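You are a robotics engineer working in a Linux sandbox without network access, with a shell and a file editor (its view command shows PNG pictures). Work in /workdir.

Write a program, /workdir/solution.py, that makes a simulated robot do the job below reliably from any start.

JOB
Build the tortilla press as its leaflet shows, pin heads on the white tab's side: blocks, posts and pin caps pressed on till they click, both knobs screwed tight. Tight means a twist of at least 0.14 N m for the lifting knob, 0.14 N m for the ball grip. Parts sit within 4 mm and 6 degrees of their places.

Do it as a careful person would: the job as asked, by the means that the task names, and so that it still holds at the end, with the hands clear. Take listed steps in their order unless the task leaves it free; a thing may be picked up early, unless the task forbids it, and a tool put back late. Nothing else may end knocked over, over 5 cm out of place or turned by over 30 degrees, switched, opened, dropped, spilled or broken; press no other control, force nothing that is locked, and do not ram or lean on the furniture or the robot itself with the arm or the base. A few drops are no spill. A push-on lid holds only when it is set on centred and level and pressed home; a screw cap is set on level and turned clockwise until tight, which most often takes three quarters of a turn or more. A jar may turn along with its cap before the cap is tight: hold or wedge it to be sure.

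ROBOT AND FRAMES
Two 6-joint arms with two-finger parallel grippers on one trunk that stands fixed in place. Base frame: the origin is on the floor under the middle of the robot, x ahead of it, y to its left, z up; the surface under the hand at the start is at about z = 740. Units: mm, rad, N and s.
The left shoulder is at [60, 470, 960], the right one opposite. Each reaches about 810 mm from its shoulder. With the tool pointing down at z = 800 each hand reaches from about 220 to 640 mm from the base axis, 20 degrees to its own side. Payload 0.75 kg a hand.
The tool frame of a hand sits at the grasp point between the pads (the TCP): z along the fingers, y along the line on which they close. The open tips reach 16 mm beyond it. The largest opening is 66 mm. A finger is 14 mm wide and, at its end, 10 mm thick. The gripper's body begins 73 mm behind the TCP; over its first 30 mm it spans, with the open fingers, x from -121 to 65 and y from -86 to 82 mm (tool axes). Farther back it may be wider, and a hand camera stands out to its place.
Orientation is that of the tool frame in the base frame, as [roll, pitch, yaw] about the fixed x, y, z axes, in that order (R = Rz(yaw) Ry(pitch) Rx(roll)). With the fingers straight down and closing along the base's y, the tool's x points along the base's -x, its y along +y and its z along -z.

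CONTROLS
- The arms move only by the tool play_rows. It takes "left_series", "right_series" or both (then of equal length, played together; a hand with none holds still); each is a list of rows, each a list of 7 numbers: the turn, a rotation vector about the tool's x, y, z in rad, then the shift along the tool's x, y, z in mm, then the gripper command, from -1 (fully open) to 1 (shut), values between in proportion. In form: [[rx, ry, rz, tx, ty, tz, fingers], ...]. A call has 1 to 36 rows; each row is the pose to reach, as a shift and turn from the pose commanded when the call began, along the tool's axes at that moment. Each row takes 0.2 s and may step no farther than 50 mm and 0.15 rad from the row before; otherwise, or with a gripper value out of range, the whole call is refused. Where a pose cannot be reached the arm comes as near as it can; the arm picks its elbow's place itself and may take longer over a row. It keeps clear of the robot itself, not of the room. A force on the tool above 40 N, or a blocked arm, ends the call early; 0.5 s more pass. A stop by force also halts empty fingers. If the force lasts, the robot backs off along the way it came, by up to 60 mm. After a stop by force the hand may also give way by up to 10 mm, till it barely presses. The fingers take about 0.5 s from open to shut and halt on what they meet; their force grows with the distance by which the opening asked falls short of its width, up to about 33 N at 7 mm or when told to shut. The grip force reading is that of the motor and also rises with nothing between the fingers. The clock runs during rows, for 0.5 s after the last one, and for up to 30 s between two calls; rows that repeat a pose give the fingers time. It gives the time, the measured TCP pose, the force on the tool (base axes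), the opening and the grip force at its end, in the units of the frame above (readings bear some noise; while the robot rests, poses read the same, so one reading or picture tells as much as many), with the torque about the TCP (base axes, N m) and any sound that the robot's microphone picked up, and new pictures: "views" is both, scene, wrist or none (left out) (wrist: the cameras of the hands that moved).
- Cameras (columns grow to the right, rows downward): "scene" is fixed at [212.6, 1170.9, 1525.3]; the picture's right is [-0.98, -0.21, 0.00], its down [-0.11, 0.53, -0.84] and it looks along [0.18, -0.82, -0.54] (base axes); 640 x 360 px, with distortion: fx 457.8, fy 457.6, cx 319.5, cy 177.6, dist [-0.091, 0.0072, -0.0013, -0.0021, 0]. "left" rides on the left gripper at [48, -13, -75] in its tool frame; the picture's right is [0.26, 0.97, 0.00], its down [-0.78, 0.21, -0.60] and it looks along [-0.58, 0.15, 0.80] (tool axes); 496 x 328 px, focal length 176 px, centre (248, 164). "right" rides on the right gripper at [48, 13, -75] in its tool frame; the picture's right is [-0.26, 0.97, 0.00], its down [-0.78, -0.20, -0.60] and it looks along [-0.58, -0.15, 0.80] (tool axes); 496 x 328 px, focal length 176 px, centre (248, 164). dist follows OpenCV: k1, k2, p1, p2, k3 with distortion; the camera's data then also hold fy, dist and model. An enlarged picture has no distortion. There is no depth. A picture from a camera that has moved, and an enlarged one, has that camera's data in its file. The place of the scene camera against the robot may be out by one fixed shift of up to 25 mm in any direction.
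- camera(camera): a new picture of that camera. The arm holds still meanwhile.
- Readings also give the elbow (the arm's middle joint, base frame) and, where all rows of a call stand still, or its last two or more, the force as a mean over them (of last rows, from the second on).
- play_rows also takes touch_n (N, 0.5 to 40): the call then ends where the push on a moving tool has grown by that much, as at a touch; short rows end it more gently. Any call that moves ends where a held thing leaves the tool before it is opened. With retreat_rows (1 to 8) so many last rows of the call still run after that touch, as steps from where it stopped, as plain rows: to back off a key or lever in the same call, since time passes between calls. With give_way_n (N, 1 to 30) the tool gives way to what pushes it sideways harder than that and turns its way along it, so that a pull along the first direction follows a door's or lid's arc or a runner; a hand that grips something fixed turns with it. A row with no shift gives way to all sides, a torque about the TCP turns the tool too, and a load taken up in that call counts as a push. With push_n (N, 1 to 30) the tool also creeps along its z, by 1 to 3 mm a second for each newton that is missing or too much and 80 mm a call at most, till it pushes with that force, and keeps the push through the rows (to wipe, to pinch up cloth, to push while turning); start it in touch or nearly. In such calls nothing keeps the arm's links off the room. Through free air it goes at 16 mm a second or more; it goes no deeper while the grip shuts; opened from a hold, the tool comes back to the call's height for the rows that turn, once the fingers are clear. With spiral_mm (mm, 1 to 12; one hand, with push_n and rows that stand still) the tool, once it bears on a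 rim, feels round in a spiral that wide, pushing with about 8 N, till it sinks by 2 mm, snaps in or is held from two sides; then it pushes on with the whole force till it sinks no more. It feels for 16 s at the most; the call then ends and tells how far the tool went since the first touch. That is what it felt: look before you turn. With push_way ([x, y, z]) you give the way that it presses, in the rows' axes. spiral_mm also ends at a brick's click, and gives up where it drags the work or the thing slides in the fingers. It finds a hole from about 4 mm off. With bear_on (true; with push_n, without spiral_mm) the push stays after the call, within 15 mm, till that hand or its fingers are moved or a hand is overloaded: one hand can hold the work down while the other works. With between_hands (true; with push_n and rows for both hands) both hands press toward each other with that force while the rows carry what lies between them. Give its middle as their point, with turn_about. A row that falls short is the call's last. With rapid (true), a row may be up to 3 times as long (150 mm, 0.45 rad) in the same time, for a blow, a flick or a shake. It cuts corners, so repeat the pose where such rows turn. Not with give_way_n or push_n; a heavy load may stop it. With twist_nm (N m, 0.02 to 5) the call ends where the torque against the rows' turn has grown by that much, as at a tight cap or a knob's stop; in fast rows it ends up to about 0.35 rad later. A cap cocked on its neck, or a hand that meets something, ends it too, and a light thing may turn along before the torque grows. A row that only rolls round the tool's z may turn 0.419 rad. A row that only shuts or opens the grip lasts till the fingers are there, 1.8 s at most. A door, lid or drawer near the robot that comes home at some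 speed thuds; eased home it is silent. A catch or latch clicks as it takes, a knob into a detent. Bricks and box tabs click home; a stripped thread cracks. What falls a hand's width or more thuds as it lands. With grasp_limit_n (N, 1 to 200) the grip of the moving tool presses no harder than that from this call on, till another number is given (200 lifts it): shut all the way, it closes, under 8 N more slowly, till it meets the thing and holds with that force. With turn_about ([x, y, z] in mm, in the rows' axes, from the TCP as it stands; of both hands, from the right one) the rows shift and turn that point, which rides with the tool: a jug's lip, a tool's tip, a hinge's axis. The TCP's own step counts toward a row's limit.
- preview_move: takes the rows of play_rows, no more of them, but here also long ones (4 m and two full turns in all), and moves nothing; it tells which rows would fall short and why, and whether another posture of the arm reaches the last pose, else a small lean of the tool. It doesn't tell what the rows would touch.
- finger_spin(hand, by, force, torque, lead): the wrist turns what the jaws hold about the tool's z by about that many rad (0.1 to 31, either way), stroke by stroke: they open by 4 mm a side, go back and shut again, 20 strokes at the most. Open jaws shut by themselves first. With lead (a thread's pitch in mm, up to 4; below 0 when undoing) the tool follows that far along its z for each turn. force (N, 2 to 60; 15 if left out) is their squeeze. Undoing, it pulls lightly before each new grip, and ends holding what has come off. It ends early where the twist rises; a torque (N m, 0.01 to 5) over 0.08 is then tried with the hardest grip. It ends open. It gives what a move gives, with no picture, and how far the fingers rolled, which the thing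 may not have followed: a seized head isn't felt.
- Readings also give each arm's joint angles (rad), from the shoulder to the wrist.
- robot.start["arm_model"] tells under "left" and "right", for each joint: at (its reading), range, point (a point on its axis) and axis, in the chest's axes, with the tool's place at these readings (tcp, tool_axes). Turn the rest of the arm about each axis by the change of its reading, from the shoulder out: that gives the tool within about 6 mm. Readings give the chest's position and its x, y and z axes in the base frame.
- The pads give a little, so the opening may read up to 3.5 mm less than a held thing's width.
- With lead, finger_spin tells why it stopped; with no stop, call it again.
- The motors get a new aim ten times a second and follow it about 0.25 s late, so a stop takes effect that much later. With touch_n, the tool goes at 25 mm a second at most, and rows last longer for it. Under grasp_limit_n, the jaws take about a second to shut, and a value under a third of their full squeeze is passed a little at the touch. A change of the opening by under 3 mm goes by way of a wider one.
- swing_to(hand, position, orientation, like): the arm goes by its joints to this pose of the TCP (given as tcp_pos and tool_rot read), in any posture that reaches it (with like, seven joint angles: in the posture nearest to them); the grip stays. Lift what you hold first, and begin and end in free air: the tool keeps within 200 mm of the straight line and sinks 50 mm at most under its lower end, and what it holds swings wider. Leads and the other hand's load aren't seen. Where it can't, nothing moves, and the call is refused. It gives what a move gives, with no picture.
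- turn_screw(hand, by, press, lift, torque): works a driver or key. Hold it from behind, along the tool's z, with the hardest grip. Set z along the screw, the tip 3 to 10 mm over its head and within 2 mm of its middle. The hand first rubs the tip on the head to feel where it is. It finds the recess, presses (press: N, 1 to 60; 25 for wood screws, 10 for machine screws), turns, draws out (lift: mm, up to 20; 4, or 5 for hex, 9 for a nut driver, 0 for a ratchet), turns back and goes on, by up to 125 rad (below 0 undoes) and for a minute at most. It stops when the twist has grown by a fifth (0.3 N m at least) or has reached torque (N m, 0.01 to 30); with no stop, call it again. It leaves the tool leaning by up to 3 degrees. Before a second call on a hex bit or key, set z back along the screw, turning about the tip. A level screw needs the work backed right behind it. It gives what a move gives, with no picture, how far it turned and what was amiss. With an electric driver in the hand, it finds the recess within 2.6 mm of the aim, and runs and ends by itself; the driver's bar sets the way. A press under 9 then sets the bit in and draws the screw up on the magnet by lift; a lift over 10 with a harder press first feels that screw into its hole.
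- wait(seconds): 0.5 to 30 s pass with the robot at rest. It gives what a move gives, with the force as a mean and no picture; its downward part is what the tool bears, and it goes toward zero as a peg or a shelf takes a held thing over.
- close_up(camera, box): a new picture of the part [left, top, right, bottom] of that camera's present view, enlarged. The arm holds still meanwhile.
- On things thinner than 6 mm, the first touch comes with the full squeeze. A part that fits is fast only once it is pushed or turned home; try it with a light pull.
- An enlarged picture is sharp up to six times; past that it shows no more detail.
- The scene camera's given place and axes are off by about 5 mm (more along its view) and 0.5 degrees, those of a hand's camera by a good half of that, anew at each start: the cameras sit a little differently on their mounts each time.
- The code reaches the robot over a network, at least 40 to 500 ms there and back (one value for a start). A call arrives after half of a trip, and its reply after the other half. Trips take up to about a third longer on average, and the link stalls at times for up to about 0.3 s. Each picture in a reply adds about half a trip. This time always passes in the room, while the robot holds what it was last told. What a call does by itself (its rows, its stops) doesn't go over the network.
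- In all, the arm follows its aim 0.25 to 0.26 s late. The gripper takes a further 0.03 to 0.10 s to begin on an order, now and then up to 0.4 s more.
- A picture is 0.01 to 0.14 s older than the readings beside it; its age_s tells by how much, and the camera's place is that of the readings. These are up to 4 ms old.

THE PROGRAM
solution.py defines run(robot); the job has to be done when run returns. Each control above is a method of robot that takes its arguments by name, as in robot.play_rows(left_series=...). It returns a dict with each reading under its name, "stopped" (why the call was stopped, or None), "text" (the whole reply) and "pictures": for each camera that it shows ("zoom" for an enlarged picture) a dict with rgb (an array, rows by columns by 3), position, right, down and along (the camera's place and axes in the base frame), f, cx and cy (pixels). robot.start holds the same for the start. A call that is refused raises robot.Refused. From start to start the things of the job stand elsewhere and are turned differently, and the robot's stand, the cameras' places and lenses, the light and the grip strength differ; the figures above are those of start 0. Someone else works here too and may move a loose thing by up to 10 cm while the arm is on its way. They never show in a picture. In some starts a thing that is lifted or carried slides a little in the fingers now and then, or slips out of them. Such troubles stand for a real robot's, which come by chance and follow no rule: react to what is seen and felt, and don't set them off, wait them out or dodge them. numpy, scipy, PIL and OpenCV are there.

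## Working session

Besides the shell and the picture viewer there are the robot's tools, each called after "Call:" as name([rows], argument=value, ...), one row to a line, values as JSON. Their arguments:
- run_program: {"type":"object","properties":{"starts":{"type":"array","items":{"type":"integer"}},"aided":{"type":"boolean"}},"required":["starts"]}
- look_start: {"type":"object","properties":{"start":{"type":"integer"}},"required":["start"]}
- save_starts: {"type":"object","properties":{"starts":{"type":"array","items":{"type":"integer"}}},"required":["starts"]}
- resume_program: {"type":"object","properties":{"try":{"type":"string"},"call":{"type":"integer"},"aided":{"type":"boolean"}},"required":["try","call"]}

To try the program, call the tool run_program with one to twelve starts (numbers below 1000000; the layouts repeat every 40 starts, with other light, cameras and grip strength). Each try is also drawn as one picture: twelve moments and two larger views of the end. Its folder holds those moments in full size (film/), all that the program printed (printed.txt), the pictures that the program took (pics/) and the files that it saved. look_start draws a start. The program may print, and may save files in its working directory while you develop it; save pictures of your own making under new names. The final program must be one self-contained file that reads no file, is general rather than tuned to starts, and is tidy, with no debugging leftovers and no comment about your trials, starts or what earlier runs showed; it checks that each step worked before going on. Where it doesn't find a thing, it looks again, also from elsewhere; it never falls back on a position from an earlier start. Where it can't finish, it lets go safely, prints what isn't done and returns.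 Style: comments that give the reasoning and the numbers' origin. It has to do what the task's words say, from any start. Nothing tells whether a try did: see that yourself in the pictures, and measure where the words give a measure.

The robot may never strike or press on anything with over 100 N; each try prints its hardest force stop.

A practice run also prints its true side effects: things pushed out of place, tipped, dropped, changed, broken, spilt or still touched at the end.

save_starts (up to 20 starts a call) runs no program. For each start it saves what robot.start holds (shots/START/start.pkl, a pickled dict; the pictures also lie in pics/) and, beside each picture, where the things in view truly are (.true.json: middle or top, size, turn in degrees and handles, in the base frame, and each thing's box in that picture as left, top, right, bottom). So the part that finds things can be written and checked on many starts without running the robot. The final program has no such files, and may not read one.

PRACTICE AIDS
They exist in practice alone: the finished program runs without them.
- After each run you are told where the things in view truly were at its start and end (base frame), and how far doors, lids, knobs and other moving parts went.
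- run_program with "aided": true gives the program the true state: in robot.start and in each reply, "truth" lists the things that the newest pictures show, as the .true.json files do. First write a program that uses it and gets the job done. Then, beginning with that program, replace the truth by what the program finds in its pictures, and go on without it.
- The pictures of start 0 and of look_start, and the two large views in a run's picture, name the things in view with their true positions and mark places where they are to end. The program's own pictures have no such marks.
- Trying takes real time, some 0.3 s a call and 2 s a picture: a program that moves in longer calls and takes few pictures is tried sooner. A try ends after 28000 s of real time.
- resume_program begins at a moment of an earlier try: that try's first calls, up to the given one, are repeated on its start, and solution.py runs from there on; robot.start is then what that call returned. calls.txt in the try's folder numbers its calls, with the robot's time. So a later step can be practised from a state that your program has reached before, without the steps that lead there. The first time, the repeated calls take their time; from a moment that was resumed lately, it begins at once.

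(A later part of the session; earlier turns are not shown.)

```bash
cd /workdir; cat src/h_skills.py
```

```text
# ----------------------------------------------------------------------------------------------
# Handling the parts
# ----------------------------------------------------------------------------------------------
class Fitting:
    """A held part on its way into a seat on a host. It meets the host lead_in mm before it is home,
    with its nose (a point of its own). inward is the way in, in the seat's axes."""

    def __init__(self, arm, host, seat, lead_in, nose=(0, 0, 0), inward=-Z):
        self.arm, self.part, self.host, self.seat = arm, arm.held, host, seat
        self.lead_in, self.own_nose, self.inward, self.aside = lead_in, np.array(nose, float), inward, np.zeros(2)
        arm.fitting = self

    @property
    def way(self):
        return (self.host.pose @ self.seat)[:3, :3] @ self.inward

    @property
    def nose(self):
        return apply(self.part.place.value, self.own_nose)

    def tool(self, short):
        return self.host.pose @ self.seat @ shift(*(np.r_[self.aside, 0] - short * self.inward)) @ inv(self.part.place.value)

    def miss(self):
        return apply(inv(self.host.pose @ self.seat) @ self.part.pose, self.own_nose) - self.own_nose

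    def short(self):
        return -self.miss() @ self.inward


def lay(part, seat):
    """A part lies level at its seat's height, and has shifted and turned there by an unknown bit."""
    off = inv(seat) @ part.place.value
    part.place.reset(seat @ frame(rot(yaw_of(off) * Z), (*off[:2, 3], 0)), spread_of([2, 2, 0.2], [0.1, 0.1, 1.5]))


class Hands:
    def __init__(self, world):
        self.world, self.planner = world, Planner(world)

    def go(self, arm, goal, alone=True):
        if alone:
            self.world.park(self.world.other(arm))
        self.world.travel(arm, goal)

    def rise(self, arm, height=50):
        arm.glide(arm.raised(arm.pose, arm.pose[2, 3] + height))

    def spot(self, arm, part):
        if not self.world.see(arm, part):
            raise Trouble(f"the {part.kind} is not where it was", lost=part)

    # Taking and leaving
    def straddle(self, part, take):
        """Brings the open fingers down round a part. Gives the tool's pose in the part's frame."""
        arm, grip = take.arm, take.grip
        hold = inv(part.pose) @ take.pose @ grip.pose
        arm.opening = grip.opening
        self.go(arm, moved(part.pose @ hold, 55 * Z))
        if part.holder:
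            self.see_work(arm, part.holder)
        self.spot(arm, part)
        # The fingertips wait above all that they might brush while the hand is lined up.
        narrow, obstacles = hand(round(max(grip.width - 12, 0))), self.world.obstacles()
        clear = next((lift for lift in range(15, 55, 4)
                      if gap_between(narrow, moved(part.pose @ hold, lift * Z), obstacles, 5) >= 5), 55)
        arm.close_in(moved(part.pose @ hold, clear * Z), -Z, 3.0)
        self.spot(arm, part)
        arm.close_in(moved(part.pose @ hold, clear * Z), -Z, 1.2)
        arm.glide(part.pose @ hold)
        return hold

    def grasp(self, part, take):
        """Shuts the fingers on a part where it stands."""
        arm, grip, hold = take.arm, take.grip, self.straddle(part, take)
        arm.set_fingers(0, grasp_limit_n=200)
        if not -4.5 < arm.gap - grip.width < 2:
            raise Trouble(f"the fingers missed the {part.kind}", lost=part)
        arm.held, arm.hold, arm.taken_from = part, hold @ inv(grip.pose) @ grip.square.pose, part.holder
        part.ride_on(arm)
        if grip is not grip.square:
            part.place.reset(inv(arm.hold), carried(spread_of(2, 2), inv(arm.hold @ shift(z=PINCH))))
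        # The pads centre the part and square it to their faces.
        at_pads = arm.hold @ shift(z=PINCH)
        part.place.loosen(carried(spread_of([0.7, 3, 0.5], [5, 2, 8]), inv(at_pads)))
        pose, rates = part.place.value @ at_pads, carry(at_pads) @ part.place.rates
        self.world.belief.observe(rates[[1, 3, 5]], own_difference(pose, shift(z=PINCH))[[1, 3, 5]], [0.3, 0.8 * DEG, 0.8 * DEG])

    def pick(self, part, take):
        self.grasp(part, take)
        take.arm.load = part
        self.rise(take.arm, 30)
        self.check_load(take.arm)

    def see_load(self, arm):
        """Parts slide along the pads and swing between them, now and then by much."""
        world, part, pads = self.world, arm.held, shift(z=PINCH)

        def slack(shifts, degrees):
            return carried(spread_of([shifts, 0.1, shifts], [0.2, degrees, 0.2]), inv(pads) @ part.place.value)

        for shifts, degrees in ((0.5, 1.5), (4, 10)):
            part.place.loosen(slack(shifts, degrees))
            if world.see(arm, part):
                return True
        down = -arm.pose[2, :3] * [1, 0, 1]
        places = [shift(*drop * down) @ pads @ turn(degrees * DEG * Y) @ inv(pads) @ inv(arm.hold)
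                  for drop in (0, 10, 22) for degrees in (0, 25, -25, 55, -55, 85, -85)]
        picture = arm.shoot(np.vstack([apply(arm.pose @ place, part.shape.corners) for place in places]), 5)
        guesses = [(arm.pose @ place, slack(4, 10) + spread_of(0.5, 0.3)) for place in places]
        _, fit = world.best_of(arm, part, part.shape, picture, guesses)
        if fit.support < least_support(part.kind):
            return False
        part.place.reset(arm.mount.value @ fit.pose, spread_of(1, 2))
        return world.see(arm, part)

    def check_load(self, arm):
        if not self.see_load(arm):
            raise Trouble(f"the {arm.held.kind} can't be seen in the fingers")
        slip = own_difference(shift(z=PINCH), arm.held.place.value @ arm.hold @ shift(z=PINCH))
        if np.linalg.norm(slip[:3]) > 9 or abs(slip[4]) > 15 * DEG:
            raise Trouble(f"the {arm.held.kind} has slid in the fingers")

    def let_go(self, arm, holder=None, room=8):
        arm.held.ride_on(holder)
        arm.held = arm.load = None
        arm.set_fingers(arm.gap + room)

    def fetch(self, part, host, puts):
        """Gets a part into a hand that can do one of these puts. Gives the hand, and the seat on
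        the host as the part is turned."""
        seats = [inv(host.pose) @ put.pose for put in puts]
        for stops in range(6):
            cost, take, put, direct = self.planner.plan(part, puts, RELAY * (1 + stops))
            if np.isinf(cost):
                raise Trouble(f"no hand can take the {part.kind} to its place")
            alike = inv(take.pose) @ part.pose
            self.pick(part, take)
            if direct:
                return take.arm, seats[puts.index(put)] @ alike
            self.set_down(take.arm, put.pose @ alike)
        raise Trouble(f"the {part.kind} didn't get to the right hand")

    def set_down(self, arm, goal):
        part, planned = arm.load, arm.load.place.value

        def tool(above):
            return moved(goal, above * Z) @ inv(part.place.value)

        self.go(arm, tool(25))
        self.see_load(arm)
        if np.linalg.norm(own_difference(inv(planned), inv(part.place.value)) * [1, 1, 1, 40, 40, 40]) > 10:
            raise Trouble(f"the {part.kind} has slid in the fingers")
        arm.close_in(tool(8), -Z, 3.0)
        arm.glide(tool(-1), 25)
        self.let_go(arm, room=12)
        self.rise(arm, 55)
        part.place.reset(moved(goal, (part.pose - goal)[:3, 3] * [1, 1, 0]), 0 * np.eye(6))
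        part.loosen([4, 4, 1], [1, 1, 4])
        self.spot(arm, part)

    def move_aside(self, part, shun):
        take = cheapest(self.planner.takes(part))
        if take.arm is None:
            raise Trouble(f"no hand can take the {part.kind} out of the way")
        self.pick(part, take)
        self.set_down(take.arm, self.planner.aside(take.arm, shun))

    def withdraw(self, arm):
        """After some trouble: takes a load back out of its seat, lets go of anything else, and rises."""
        fitting = arm.fitting
        if arm.load:
            if fitting and fitting.part is arm.load and np.linalg.norm(fitting.miss()) < fitting.lead_in + 10:
                arm.glide(moved(arm.pose, min(fitting.short() - fitting.lead_in - 10, 0) * fitting.way), 30)
        elif arm.held:
            self.let_go(arm, arm.taken_from)
        elif arm.opening < arm.gap - EMPTY:
            arm.set_fingers(arm.gap + 8)
        arm.fitting = None
        if arm.pose[2, 3] < TABLE + 150:
            self.rise(arm, 25 if arm.load else 60)

    # Fitting
    def see_work(self, arm, host, touched=False):
        """The press slides under 3 N, so after a touch it may stand anywhere near its old place."""
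        if host.holder:
            self.see_work(arm, host.holder, touched)
        for shifts, degrees in ((1.5, 0.7) if touched else (0, 0), (5, 2.5), (12, 6))[:2 if host.holder else 3]:
            host.loosen([shifts, shifts, 0], [0, 0, degrees])
            # The load may hide nearly all of it.
            if self.world.see(arm, host) or self.world.in_sight(arm, host) < 100:
                return
        raise Trouble(f"the {host.kind} is not where it was", lost=host)

    def look_at(self, fitting, touched=False):
        self.see_work(fitting.arm, fitting.host, touched)
        self.check_load(fitting.arm)

    def line_up(self, fitting, above=25):
        """Carries the load to the mouth of its seat, looking at both on the way."""
        self.go(fitting.arm, moved(fitting.tool(fitting.lead_in + 8), above * Z))
        self.look_at(fitting)
        fitting.arm.close_in(fitting.tool(fitting.lead_in + 8), fitting.way, 2.5)
        self.look_at(fitting)

    def enter(self, fitting, depth, play=(1.2, 1.2)):
        """Tries the mouth till the load goes some mm in. It fits within play mm to either side of
        a place that is known to about 1 mm. Each miss makes the places round it less likely."""
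        arm, start = fitting.arm, fitting.aside
        places = np.array(list(itertools.product(np.arange(-3.5, 3.6, 0.5), repeat=2)))

        def fits(place):
            return np.exp(-0.5 * (((places - place) / play) ** 2).sum(1))

        def inside():
            return fitting.short() < fitting.lead_in - depth / 2

        odds = 1 / (1 + (places ** 2).sum(1) / 3) ** 2.5
        for _ in range(12):
            fitting.aside = start + max(places, key=lambda place: odds @ fits(place))
            arm.close_in(fitting.tool(fitting.lead_in + 3), fitting.way, 0.9, fitting.nose, tries=4)
            for more in (0, 1):
                arm.glide(fitting.tool(fitting.lead_in - depth - more), 20)
                if inside():
                    break
            tried = fitting.miss()[:2] - start
            self.see_work(arm, fitting.host, touched=True)
            # A pin is best seen while its tip is free.
            if fitting.part.kind not in PIN_LENGTH:
                self.check_load(arm)
            if inside():
                fitting.aside = (fitting.aside + start + tried) / 2
                return
            odds *= 1 - 0.85 * fits(tried)
            arm.glide(fitting.tool(fitting.lead_in + 5))
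            self.look_at(fitting)
        raise Trouble(f"the {fitting.part.kind} doesn't go in")

    def true_up(self, fitting, within=(0.9, 0.9)):
        """Slides a part that lies in its seat to the middle of its play."""
        fitting.aside = np.zeros(2)
        for _ in range(5):
            fitting.arm.glide(fitting.tool(-1.5), 20)
            self.look_at(fitting, touched=True)
            if (np.abs(fitting.miss()[:2]) < within).all():
                return
            fitting.aside = np.clip(fitting.aside - 0.6 * fitting.miss()[:2], -2.5, 2.5)

    def leave(self, fitting):
        """Lets go of a part that lies in its seat, and looks at it from above, past the open fingers."""
        arm, part = fitting.arm, fitting.part
        self.let_go(arm, fitting.host)
        lay(part, fitting.seat)
        self.rise(arm)
        arm.opening = OPEN
        self.rise(arm)
        self.see_work(arm, fitting.host, touched=True)
        self.spot(arm, part)

    def reach(self, prod, host, way, alone=True):
        """Brings the shut fingers to 5 mm before the place where a prod bears on a part of the
        host. Gives the poses of the tool for so many mm past that touch."""
        arm, tool = prod.arm, inv(host.pose) @ prod.pose @ prod.grip.pose

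        def past(distance):
            return host.pose @ moved(tool, distance * way)

        arm.opening = 0.0
        self.go(arm, moved(past(-12), 30 * Z), alone)
        self.see_work(arm, host)
        arm.close_in(past(-12), host.pose[:3, :3] @ way, 3.0)
        self.see_work(arm, host)
        arm.close_in(past(-5), host.pose[:3, :3] @ way, 1.5)
        return past

    def screw(self, part):
        """Turns a knob that stands on its stud clockwise till it is tight, stroke by stroke."""
        take, half = self.planner.stroke(part)
        arm, height = take.arm, part.place.value[2, 3] - STUDS[part.kind][2]
        hold = self.straddle(part, take)
        axis, middle, turned = (part.pose @ hold)[:3, 3], arm.command, 0.0

        def roll(opening, squeeze, angle, step, **options):
            """The first row lasts till the fingers are there."""
            arm.opening, start = opening, own_difference(middle, arm.command)[5]
            angles = np.linspace(start, angle, int(abs(angle - start) / step) + 2)
            arm.play([arm.command] * 2 + [middle @ turn(a * Z) for a in angles], grasp_limit_n=squeeze, **options)
            if not opening and abs(arm.gap - take.grip.width) > 4:
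                raise Trouble(f"the fingers missed the {part.kind}", lost=part)
            return own_difference(middle, Posture(arm, arm.q).tool)[5]

        def tighten():
            """Small steps with the hardest grip, for as long as the twist says that the knob is down."""
            twists = [0.0]
            for angle in np.arange(0.06 - half, half, 0.03):
                arm.opening = 0.0
                arm.play([arm.command] + [middle @ turn(angle * Z)] * 2, grasp_limit_n=200)
                twists.append(arm.twist)
                # Where the pads slip before that much, a long pull at nearly as much will do.
                if sum(twists[-2:]) / 2 >= TWIST or len(twists) > 12 and min(twists[-12:]) >= TWIST - 0.05:
                    return True
                if len(twists) > 4 and max(twists[-4:]) < 0.11:
                    return False
            return False

        # Running down, the grip is light, so that it slips before the thread can come to harm.
        resisted = False
        while turned < 2 * np.pi * (THREAD + 4) / PITCH:
            # The hand sinks with the knob, and is drawn back to the axis that friction takes it from.
            sunk = min(turned * PITCH / (2 * np.pi), max(height, 0))
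            roll(take.grip.width + 9, 200, -half, 0.4)
            middle = moved(middle, np.clip(0.5 * (axis - sunk * Z - arm.pose[:3, 3]), -1.5, 1.5))
            if resisted:
                resisted, turned = False, turned + 0.3
                if tighten():
                    arm.set_fingers(take.grip.width + 9)
                    return arm
            else:
                angle = roll(0.0, 240 / take.grip.width, half, 0.28, twist_nm=0.1)
                turned += angle + half
                resisted = arm.twist > 0.12 or angle < half - 0.15 or turned > 2 * np.pi * (height + 1) / PITCH
        raise Trouble(f"the {part.kind} doesn't get tight")


# 0.14 N m is asked for. The reading includes up to 0.07 N m of the wrist's friction.
TWIST = 0.26
```

```bash
cd /workdir; cat src/k_job.py
```

```text
# ----------------------------------------------------------------------------------------------
# The job, in the leaflet's order
# ----------------------------------------------------------------------------------------------
# Plate and lever: their seat, their hole, and the point that swings farthest about it.
HINGED = {"plate": (PLATE_SEAT, (-AXLE_X, 0, 0), (60, 0, 0)), "lever": (LEVER_SEAT, (LEVER_HOLE, 0, 0), (-100, 0, 0))}


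class Job:
    def __init__(self, robot):
        self.world = World(robot)
        self.hands, self.finder, self.link = Hands(self.world), Finder(self.world), self.world.link
        self.planner, self.base = self.hands.planner, self.finder.base
        # The parts that have clicked home, by their seat; pins that are home and knobs that are tight.
        self.uprights, self.caps, self.fast = {}, {}, set()
        self.surveyed, self.straight, self.upset, self.lost = False, False, False, []

    def to_do(self):
        """The steps that are not done yet: what each is called, its method and its arguments."""
        steps = [(self.surveyed, "find the parts", self.survey)]
        steps += [(k in self.uprights, f"press {kind} {k % 2 + 1} on", self.upright, k) for k, (kind, _) in enumerate(UPRIGHT_SEATS)]
        steps += [(self.fitted("disc"), "lay the disc in", self.disc),
                  (self.fitted("plate"), "lay the plate on", self.plate),
                  (self.fitted("long pin") in self.fast, "push the long pin in", self.pin, "long pin", "plate"),
                  (self.fitted("knob") in self.fast, "screw the lifting knob tight", self.knob, "knob", "plate"),
                  (self.fitted("lever"), "lay the lever between the posts", self.lever),
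                  (self.fitted("short pin") in self.fast, "push the short pin in", self.pin, "short pin", "lever")]
        steps += [(kind in self.caps, f"cap the {kind}", self.cap, kind) for kind in PIN_LENGTH]
        steps += [(self.fitted("ball") in self.fast, "screw the ball grip tight", self.knob, "ball", "lever"),
                  (self.straight and not self.clicks_short(), "set plate and lever straight", self.finish)]
        return [step for done, *step in steps if not done]

    def run(self):
        failures = collections.Counter()
        while self.to_do():
            name, step, *arguments = self.to_do()[0]
            if failures[name] >= 8:
                break
            try:
                if self.upset:
                    self.recover()
                elif self.clicks_short():
                    self.press_again()
                else:
                    step(*arguments)
            except Exception as trouble:
                print(f"{name}: {trouble}")
                failures[name] += 1
                self.upset, lost = True, getattr(trouble, "lost", None)
                self.lost += [lost] * (lost not in (None, *self.lost))

    def stand_clear(self):
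        for arm in sorted(self.world.arms, key=lambda arm: arm.pose[2, 3]):
            try:
                self.hands.withdraw(arm)
                if arm.load:
                    self.hands.set_down(arm, self.planner.aside(arm, []))
                self.world.park(arm)
            except Exception as trouble:
                print(f"clearing the {arm.side} hand: {trouble}")

    def survey(self):
        self.finder.survey()
        self.surveyed = True

    # Getting over troubles
    def recover(self):
        """Frees both hands and finds out where everything is now."""
        world, hands = self.world, self.hands
        for arm in world.arms:
            hands.withdraw(arm)
        for arm in world.arms:
            if arm.load:
                hands.see_load(arm)
                # What isn't where it was may be anywhere within 100 mm.
                hands.set_down(arm, self.planner.aside(arm, [(thing.middle, thing.shape.reach + 100) for thing in self.lost]))
        while self.lost:
            thing = self.lost[0]
            if thing in world.things and not self.look_again(thing):
                self.fast.discard(thing)
                self.finder.lose(thing)
            self.lost.pop(0)
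        if self.surveyed:
            self.finder.search(fallen=True)
            self.review()
        self.upset = False

    def look_again(self, thing):
        """Whether a thing shows near its old place from some other side. What was dropped may lie
        any way, and is searched for anew."""
        lowest = apply(thing.pose, thing.shape.corners)[:, 2].min()
        for heading in (0, 110, -110) if thing.holder or lowest < TABLE + 5 else ():
            arm = self.world.overlook(thing.middle, 130 + thing.shape.reach, self.world.arms, heading)
            thing.loosen([3, 3, 1], [0.5, 0.5, 3])
            if arm and thing.holder:
                self.hands.see_work(arm, thing.holder, touched=True)
            if arm and self.world.see(arm, thing):
                return True
            if not thing.holder:
                break
        return False

    def review(self):
        """Looks at the press from above, and at how plate and lever lie on it."""
        arm = self.world.overlook(self.base.middle + 30 * Z, 240, self.world.arms)
        if arm is None:
            raise Trouble("no camera gets above the press")
        self.hands.see_work(arm, self.base, touched=True)
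        for kind, (seat, *_) in HINGED.items():
            if self.fitted(kind):
                lay(self.fitted(kind), seat)
                self.hands.see_work(arm, self.fitted(kind))
        return arm

    def clicks_short(self):
        return self.link.snaps - self.link.pops < len(self.uprights) + len(self.caps)

    def mount(self):
        """Blocks and posts count as pieces of the base, and help to find it."""
        self.base.shape = SHAPES["base"]
        for part in self.uprights.values():
            self.base.shape = self.base.shape.joined(part.shape, part.place.value)

    def press_again(self):
        """Something has popped loose. The posts come first: a knock has most leverage on them."""
        hands, world = self.hands, self.world
        for k in sorted(self.uprights, reverse=True):
            part, seat, arm = self.uprights[k], self.uprights[k].place.value, self.review()
            self.uprights.pop(k)
            self.mount()
            part.place.reset(seat, spread_of([0.5, 0.5, 3], 2))
            if not world.see(arm, part) and world.in_sight(arm, part) > 120:
                world.things.append(part)
                raise Trouble(f"a {part.kind} has come off", lost=part)
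            part.place.reset(seat, 0 * np.eye(6))
            self.uprights[k] = part
            self.mount()
            prod = self.planner.prod(part, part.pose, world.arms)
            past = hands.reach(prod, self.base, -Z)
            for distance in (2, 6, 10, 14):
                if self.clicks_short():
                    prod.arm.glide(past(distance), 20)
            hands.rise(prod.arm)
            if not self.clicks_short():
                return
        # All four are down, so the sound was not theirs.
        print("something popped, but no block or post is loose")
        self.link.pops = self.link.snaps - len(self.uprights) - len(self.caps)

    # The parts
    def loose(self, kind):
        """The parts of a kind that are not on the press yet, the nearest first."""
        parts = [part for part in self.world.all(kind) if part.root is not self.base]
        return sorted(parts, key=lambda part: np.linalg.norm(part.middle - self.base.middle))

    def fitted(self, kind):
        return next((part for part in self.world.all(kind) if part.root is self.base), None)

    def bring(self, kind, host, seat):
        part = self.loose(kind)[0]
        return self.hands.fetch(part, host, self.planner.puts(part, host.pose @ seat, 40 * Z))

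    def offset(self, kind, point):
        """How far a point of the plate or the lever is from its place."""
        return apply(inv(HINGED[kind][0]) @ self.fitted(kind).place.value, point) - point

    # Steps 2 to 4, and 7
    def upright(self, k):
        hands, base, (kind, seat) = self.hands, self.base, UPRIGHT_SEATS[k]
        arm, seat = self.bring(kind, base, seat)
        fitting, before = Fitting(arm, base, seat, DOWEL), self.link.snaps
        hands.line_up(fitting)
        try:
            hands.enter(fitting, 6)
            for short in (0, -2, -4, -6, -9):
                if self.link.snaps == before:
                    arm.glide(fitting.tool(short), 20)
        finally:
            if self.link.snaps > before and arm.load:
                self.world.things.remove(fitting.part)
                self.uprights[k], fitting.part.holder, arm.held, arm.load = fitting.part, base, None, None
                fitting.part.place.reset(seat, 0 * np.eye(6))
                self.mount()
        if k not in self.uprights:
            raise Trouble(f"the {kind} doesn't click home")
        arm.set_fingers(arm.gap + 8)
        hands.rise(arm)

    def disc(self):
        hands, base = self.hands, self.base
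        arm, seat = self.bring("disc", base, DISC_SEAT)
        fitting = Fitting(arm, base, seat, 3)
        hands.line_up(fitting)
        arm.close_in(fitting.tool(7), fitting.way, 0.9, fitting.nose, tries=4)
        arm.glide(fitting.tool(-1), 20)
        # The recess is only 1.3 mm wider than the disc: rubbed round in it, the disc drops in.
        path = []
        for fitting.aside in [*ring(2.2, 8)[:, :2], np.zeros(2), np.zeros(2)]:
            path.append(arm.solve(fitting.tool(-1.5)))
        arm.follow(path)
        hands.leave(fitting)
        if np.linalg.norm(fitting.miss()[:2]) > 2.5:
            fitting.part.ride_on(None)
            raise Trouble("the disc is not in its recess")

    def plate(self):
        hands, base = self.hands, self.base
        arm, seat = self.bring("plate", base, PLATE_SEAT)
        # The plate's back edge is only 4 mm from the blocks, so it comes down farther from them.
        fitting = Fitting(arm, base, seat, 24, HINGED["plate"][1])
        fitting.aside = np.array([-14.0, 0])
        hands.line_up(fitting, 45)
        fitting.aside = np.array([-1.5, 0])
        hands.enter(fitting, 10, (3, 1))
        hands.true_up(fitting)
        hands.leave(fitting)

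    def lever(self):
        hands, base = self.hands, self.base
        arm, seat = self.bring("lever", base, LEVER_SEAT)
        fitting = Fitting(arm, base, seat, 25, HINGED["lever"][1])
        hands.line_up(fitting)
        hands.enter(fitting, 10, (3, 1))
        hands.true_up(fitting)
        hands.leave(fitting)

    def slide_true(self, kind, point, within):
        """Where a point of the plate or the lever is too far off along x or y, takes hold of the part
        where it lies, as near that point as may be, and slides it to its place."""
        part = self.fitted(kind)
        for _ in range(3):
            if (np.abs(self.offset(kind, point)[:2]) < within).all():
                return
            takes = self.planner.takes(part)
            if not takes:
                raise Trouble(f"no hand can take hold of the {kind}")
            take = min(takes, key=lambda take: take.cost - take.grip.cost / 2 + abs(take.grip.pose[0, 3] - point[0]) / 70)
            self.hands.grasp(part, take)
            fitting = Fitting(take.arm, self.base, HINGED[kind][0], 0, point)
            self.hands.true_up(fitting, 0.7 * np.array(within))
            self.hands.leave(fitting)

    # Steps 5 and 8
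    def pin(self, kind, hinged):
        if not self.fitted(kind):
            # The pin's tip is chamfered by 1.3 mm and has 0.85 mm of play in each hole.
            self.slide_true(hinged, HINGED[hinged][1], (1.3, 2))
            self.thread(kind, self.offset(hinged, HINGED[hinged][1])[0])
        self.push_home(self.fitted(kind))
        self.fast.add(self.fitted(kind))
        self.review()

    def thread(self, kind, offset):
        """Leads a pin through its three holes. Once its tip is in the last, a held pin binds, so it
        is let go 18 mm short of home. offset is how far the middle hole lies off along x."""
        hands, base, length, pin, stop = self.hands, self.base, PIN_LENGTH[kind], self.loose(kind)[0], 18
        puts = self.planner.puts(pin, base.pose @ PIN_SEATS[kind] @ shift(z=-stop), (stop - length - 8) * base.pose[:3, 1])
        arm, seat = hands.fetch(pin, base, puts)
        fitting = Fitting(arm, base, seat @ shift(z=stop), length, (0, 0, length), Z)
        hands.line_up(fitting)
        hands.enter(fitting, 8, (2, 2))
        aside, wiggles = fitting.aside, list(ring(1.8, 7, 0, 14 * np.pi / 3)[:, :2])
        middle = np.clip(offset, -0.8, 0.8) * seat[0, :2]
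        while fitting.short() > stop + 3:
            before = fitting.short()
            arm.glide(fitting.tool(max(before - 11, stop)), 20)
            hands.see_work(arm, base, touched=True)
            fitting.aside = (aside + middle) * fitting.short() / length
            if fitting.short() > max(before - 5, stop + 3):
                if not wiggles:
                    raise Trouble(f"the {kind} sticks")
                fitting.aside = fitting.aside + wiggles.pop()
                arm.glide(fitting.tool(fitting.short() + 4), 20)
        short = fitting.short()
        hands.let_go(arm, base, 6)
        fitting.part.place.reset(PIN_SEATS[kind] @ shift(0, 0.8, -short), spread_of([0.5, 0.3, 2], [0.4, 0.5, 0.1]))
        hands.rise(arm)

    def push_home(self, pin):
        hands, base, seat = self.hands, self.base, PIN_SEATS[pin.kind]
        for _ in range(4):
            short = -(inv(seat) @ pin.place.value)[2, 3]
            prod = self.planner.prod(pin, base.pose @ seat, self.world.arms)
            prod.pose = prod.pose @ shift(z=-short)
            arm, past = prod.arm, hands.reach(prod, base, Y)
            arm.glide(past(short + 1.5), 20)
            arm.glide(past(short - 12))
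            pin.place.reset(seat @ shift(0, 0.8, -1), spread_of([0.5, 0.3, 4], [0.4, 0.5, 0.1]))
            arm.opening = 50.0
            hands.rise(arm, 60)
            hands.see_work(arm, base, touched=True)
            if self.world.see(arm, pin) and (inv(seat) @ pin.place.value)[2, 3] > -2.5:
                return
        raise Trouble(f"the {pin.kind} doesn't go home")

    # Steps 6 and 10
    def knob(self, kind, hinged):
        hands, host, seat = self.hands, self.fitted(hinged), shift(*STUDS[kind])
        if not self.fitted(kind):
            if kind == "ball":
                self.slide_press()
            else:
                # Askew, the plate would leave the fingers no room beside the posts.
                self.slide_true(hinged, HINGED[hinged][2], (9, 3.5))
            arm, turned = self.bring(kind, host, seat)
            fitting = Fitting(arm, host, turned, STUD)
            hands.line_up(fitting)
            hands.enter(fitting, STUD - THREAD + 0.5)
            arm.glide(fitting.tool(THREAD - 1.5), 20)
            hands.let_go(arm, host, 9)
            fitting.part.place.reset(turned @ shift(z=THREAD), spread_of([0.4, 0.4, 1.5], [1.5, 1.5, 0.1]))
            hands.rise(arm)
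            host.loosen([1, 1, 0], [0, 0, 1])
        part = self.fitted(kind)
        # Its height tells how far it has been turned, should that have been broken off.
        part.place.reset(shift(*STUDS[kind][:2], part.place.value[2, 3]), spread_of([0.3, 0.3, 2.5], 0.1))
        try:
            arm = hands.screw(part)
        finally:
            host.loosen([2, 2, 0], [0, 0, 2])
        part.place.reset(seat @ shift(z=1), spread_of([0.3, 0.3, 2.5], 0.1))
        hands.rise(arm)
        hands.see_work(arm, host, touched=True)
        hands.spot(arm, part)
        if part.place.value[2, 3] > seat[2, 3] + 3:
            raise Trouble(f"the {kind} is stiff but not down")
        self.fast.add(part)
        self.review()

    # Step 9
    def slide_press(self):
        hands, base, plate = self.hands, self.base, self.fitted("plate")
        pins = [self.fitted(kind) for kind in PIN_LENGTH if kind not in self.caps]
        tasks = [Capping(self.planner, pin, cap) for pin, cap in zip(pins, self.loose("cap"))]
        plan = self.planner.slide(base, plate, tasks + [Crowning(self.planner, ball) for ball in self.loose("ball")])
        if plan is None:
            return
        take, way = plan
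        arm, rims = take.arm, np.vstack([apply(pose, PRESS_RIM[:, :3]) for pose in way])
        for ball in self.loose("ball"):
            if self.world.distances([ball])(rims).min() < 15:
                hands.move_aside(ball, [(pose[:3, 3], 170) for pose in way[::5]])
        hands.grasp(plate, take)
        carrying, path = inv(arm.pose) @ base.pose, []
        tools = [arm.pose] + [moved(pose @ inv(carrying), -Z) for pose in way[[12, -1]]]
        for start, goal in zip(tools, tools[1:]):
            path += arm.line(goal, 30, start=start)
        try:
            arm.follow(path)
        finally:
            carried_to = arm.pose @ carrying
            base.place.value = frame(rot(yaw_of(carried_to) * Z), np.r_[carried_to[:2, 3], base.pose[2, 3]])
            base.loosen([4, 4, 0], [0, 0, 3])
        fitting = Fitting(arm, base, PLATE_SEAT, 0, HINGED["plate"][2])
        hands.look_at(fitting)
        hands.leave(fitting)
        self.review()

    def cap(self, kind):
        hands, base, pin = self.hands, self.base, self.fitted(kind)
        self.slide_press()
        before, cap = self.link.snaps, self.loose("cap")[0]
        arm, seat = hands.fetch(cap, base, Capping(self.planner, pin, cap).puts(base.pose))
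        # The pin lies 0.8 mm under the holes' middle, and the cap goes 9 mm onto it.
        fitting = Fitting(arm, base, moved(seat, -0.8 * Z), 9)
        hands.line_up(fitting)
        prod = self.planner.prod(pin, base.pose @ PIN_SEATS[kind], [self.world.other(arm)], [(hand(21), fitting.tool(0))])
        backer, past = prod.arm, hands.reach(prod, base, Y, alone=False)
        try:
            backer.glide(past(0.5), 20)
            hands.enter(fitting, 5, (1.6, 1.6))
            # Both hands lean on the pin harder and harder. Till it clicks, the cap stands 4 mm farther
            # out; the hands share that, so that neither cap nor head bears on the wood.
            ahead = -1.0
            for force in (4, 7, 10, 13, 16, 19, 22, 25, 28):
                if self.link.snaps > before:
                    break
                self.link.play({arm: arm.leaning(fitting.tool(1), force * fitting.way),
                                backer: backer.leaning(past(ahead), -force * fitting.way, yielding=True)})
                ahead += np.clip(2.5 - fitting.short(), 0, 2)
            self.link.play({each: each.leaning(each.pose, 0 * X, yielding=True) for each in (arm, backer)})
        finally:
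            if self.link.snaps > before:
                self.caps[kind] = cap
                cap.holder, arm.held, arm.load = base, None, None
                cap.place.reset(fitting.seat, spread_of(0.7, 0.5))
                arm.set_fingers(arm.gap + 6)
            backer.glide(past(-14))
            hands.rise(backer)
        if kind not in self.caps:
            raise Trouble(f"the cap doesn't click onto the {kind}")
        hands.rise(arm)

    def finish(self):
        """Plate and lever can swing by some degrees on their pins. The lever lies on the plate, so
        it is set straight last."""
        for kind, (_, _, point) in HINGED.items():
            self.review()
            self.slide_true(kind, point, (9, 2))
        self.review()
        for kind in HINGED:
            if np.abs(self.offset(kind, (0, 0, 0))).max() > 3:
                raise Trouble(f"the {kind} doesn't stay straight")
        self.straight = True


def run(robot):
    job = Job(robot)
    try:
        job.run()
    finally:
        job.stand_clear()
    if job.link.cracked:
        print("Something cracked on the way.")
    print("Not done: " + "; ".join(name for name, *_ in job.to_do()) if job.to_do() else "The tortilla press is built.")
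```

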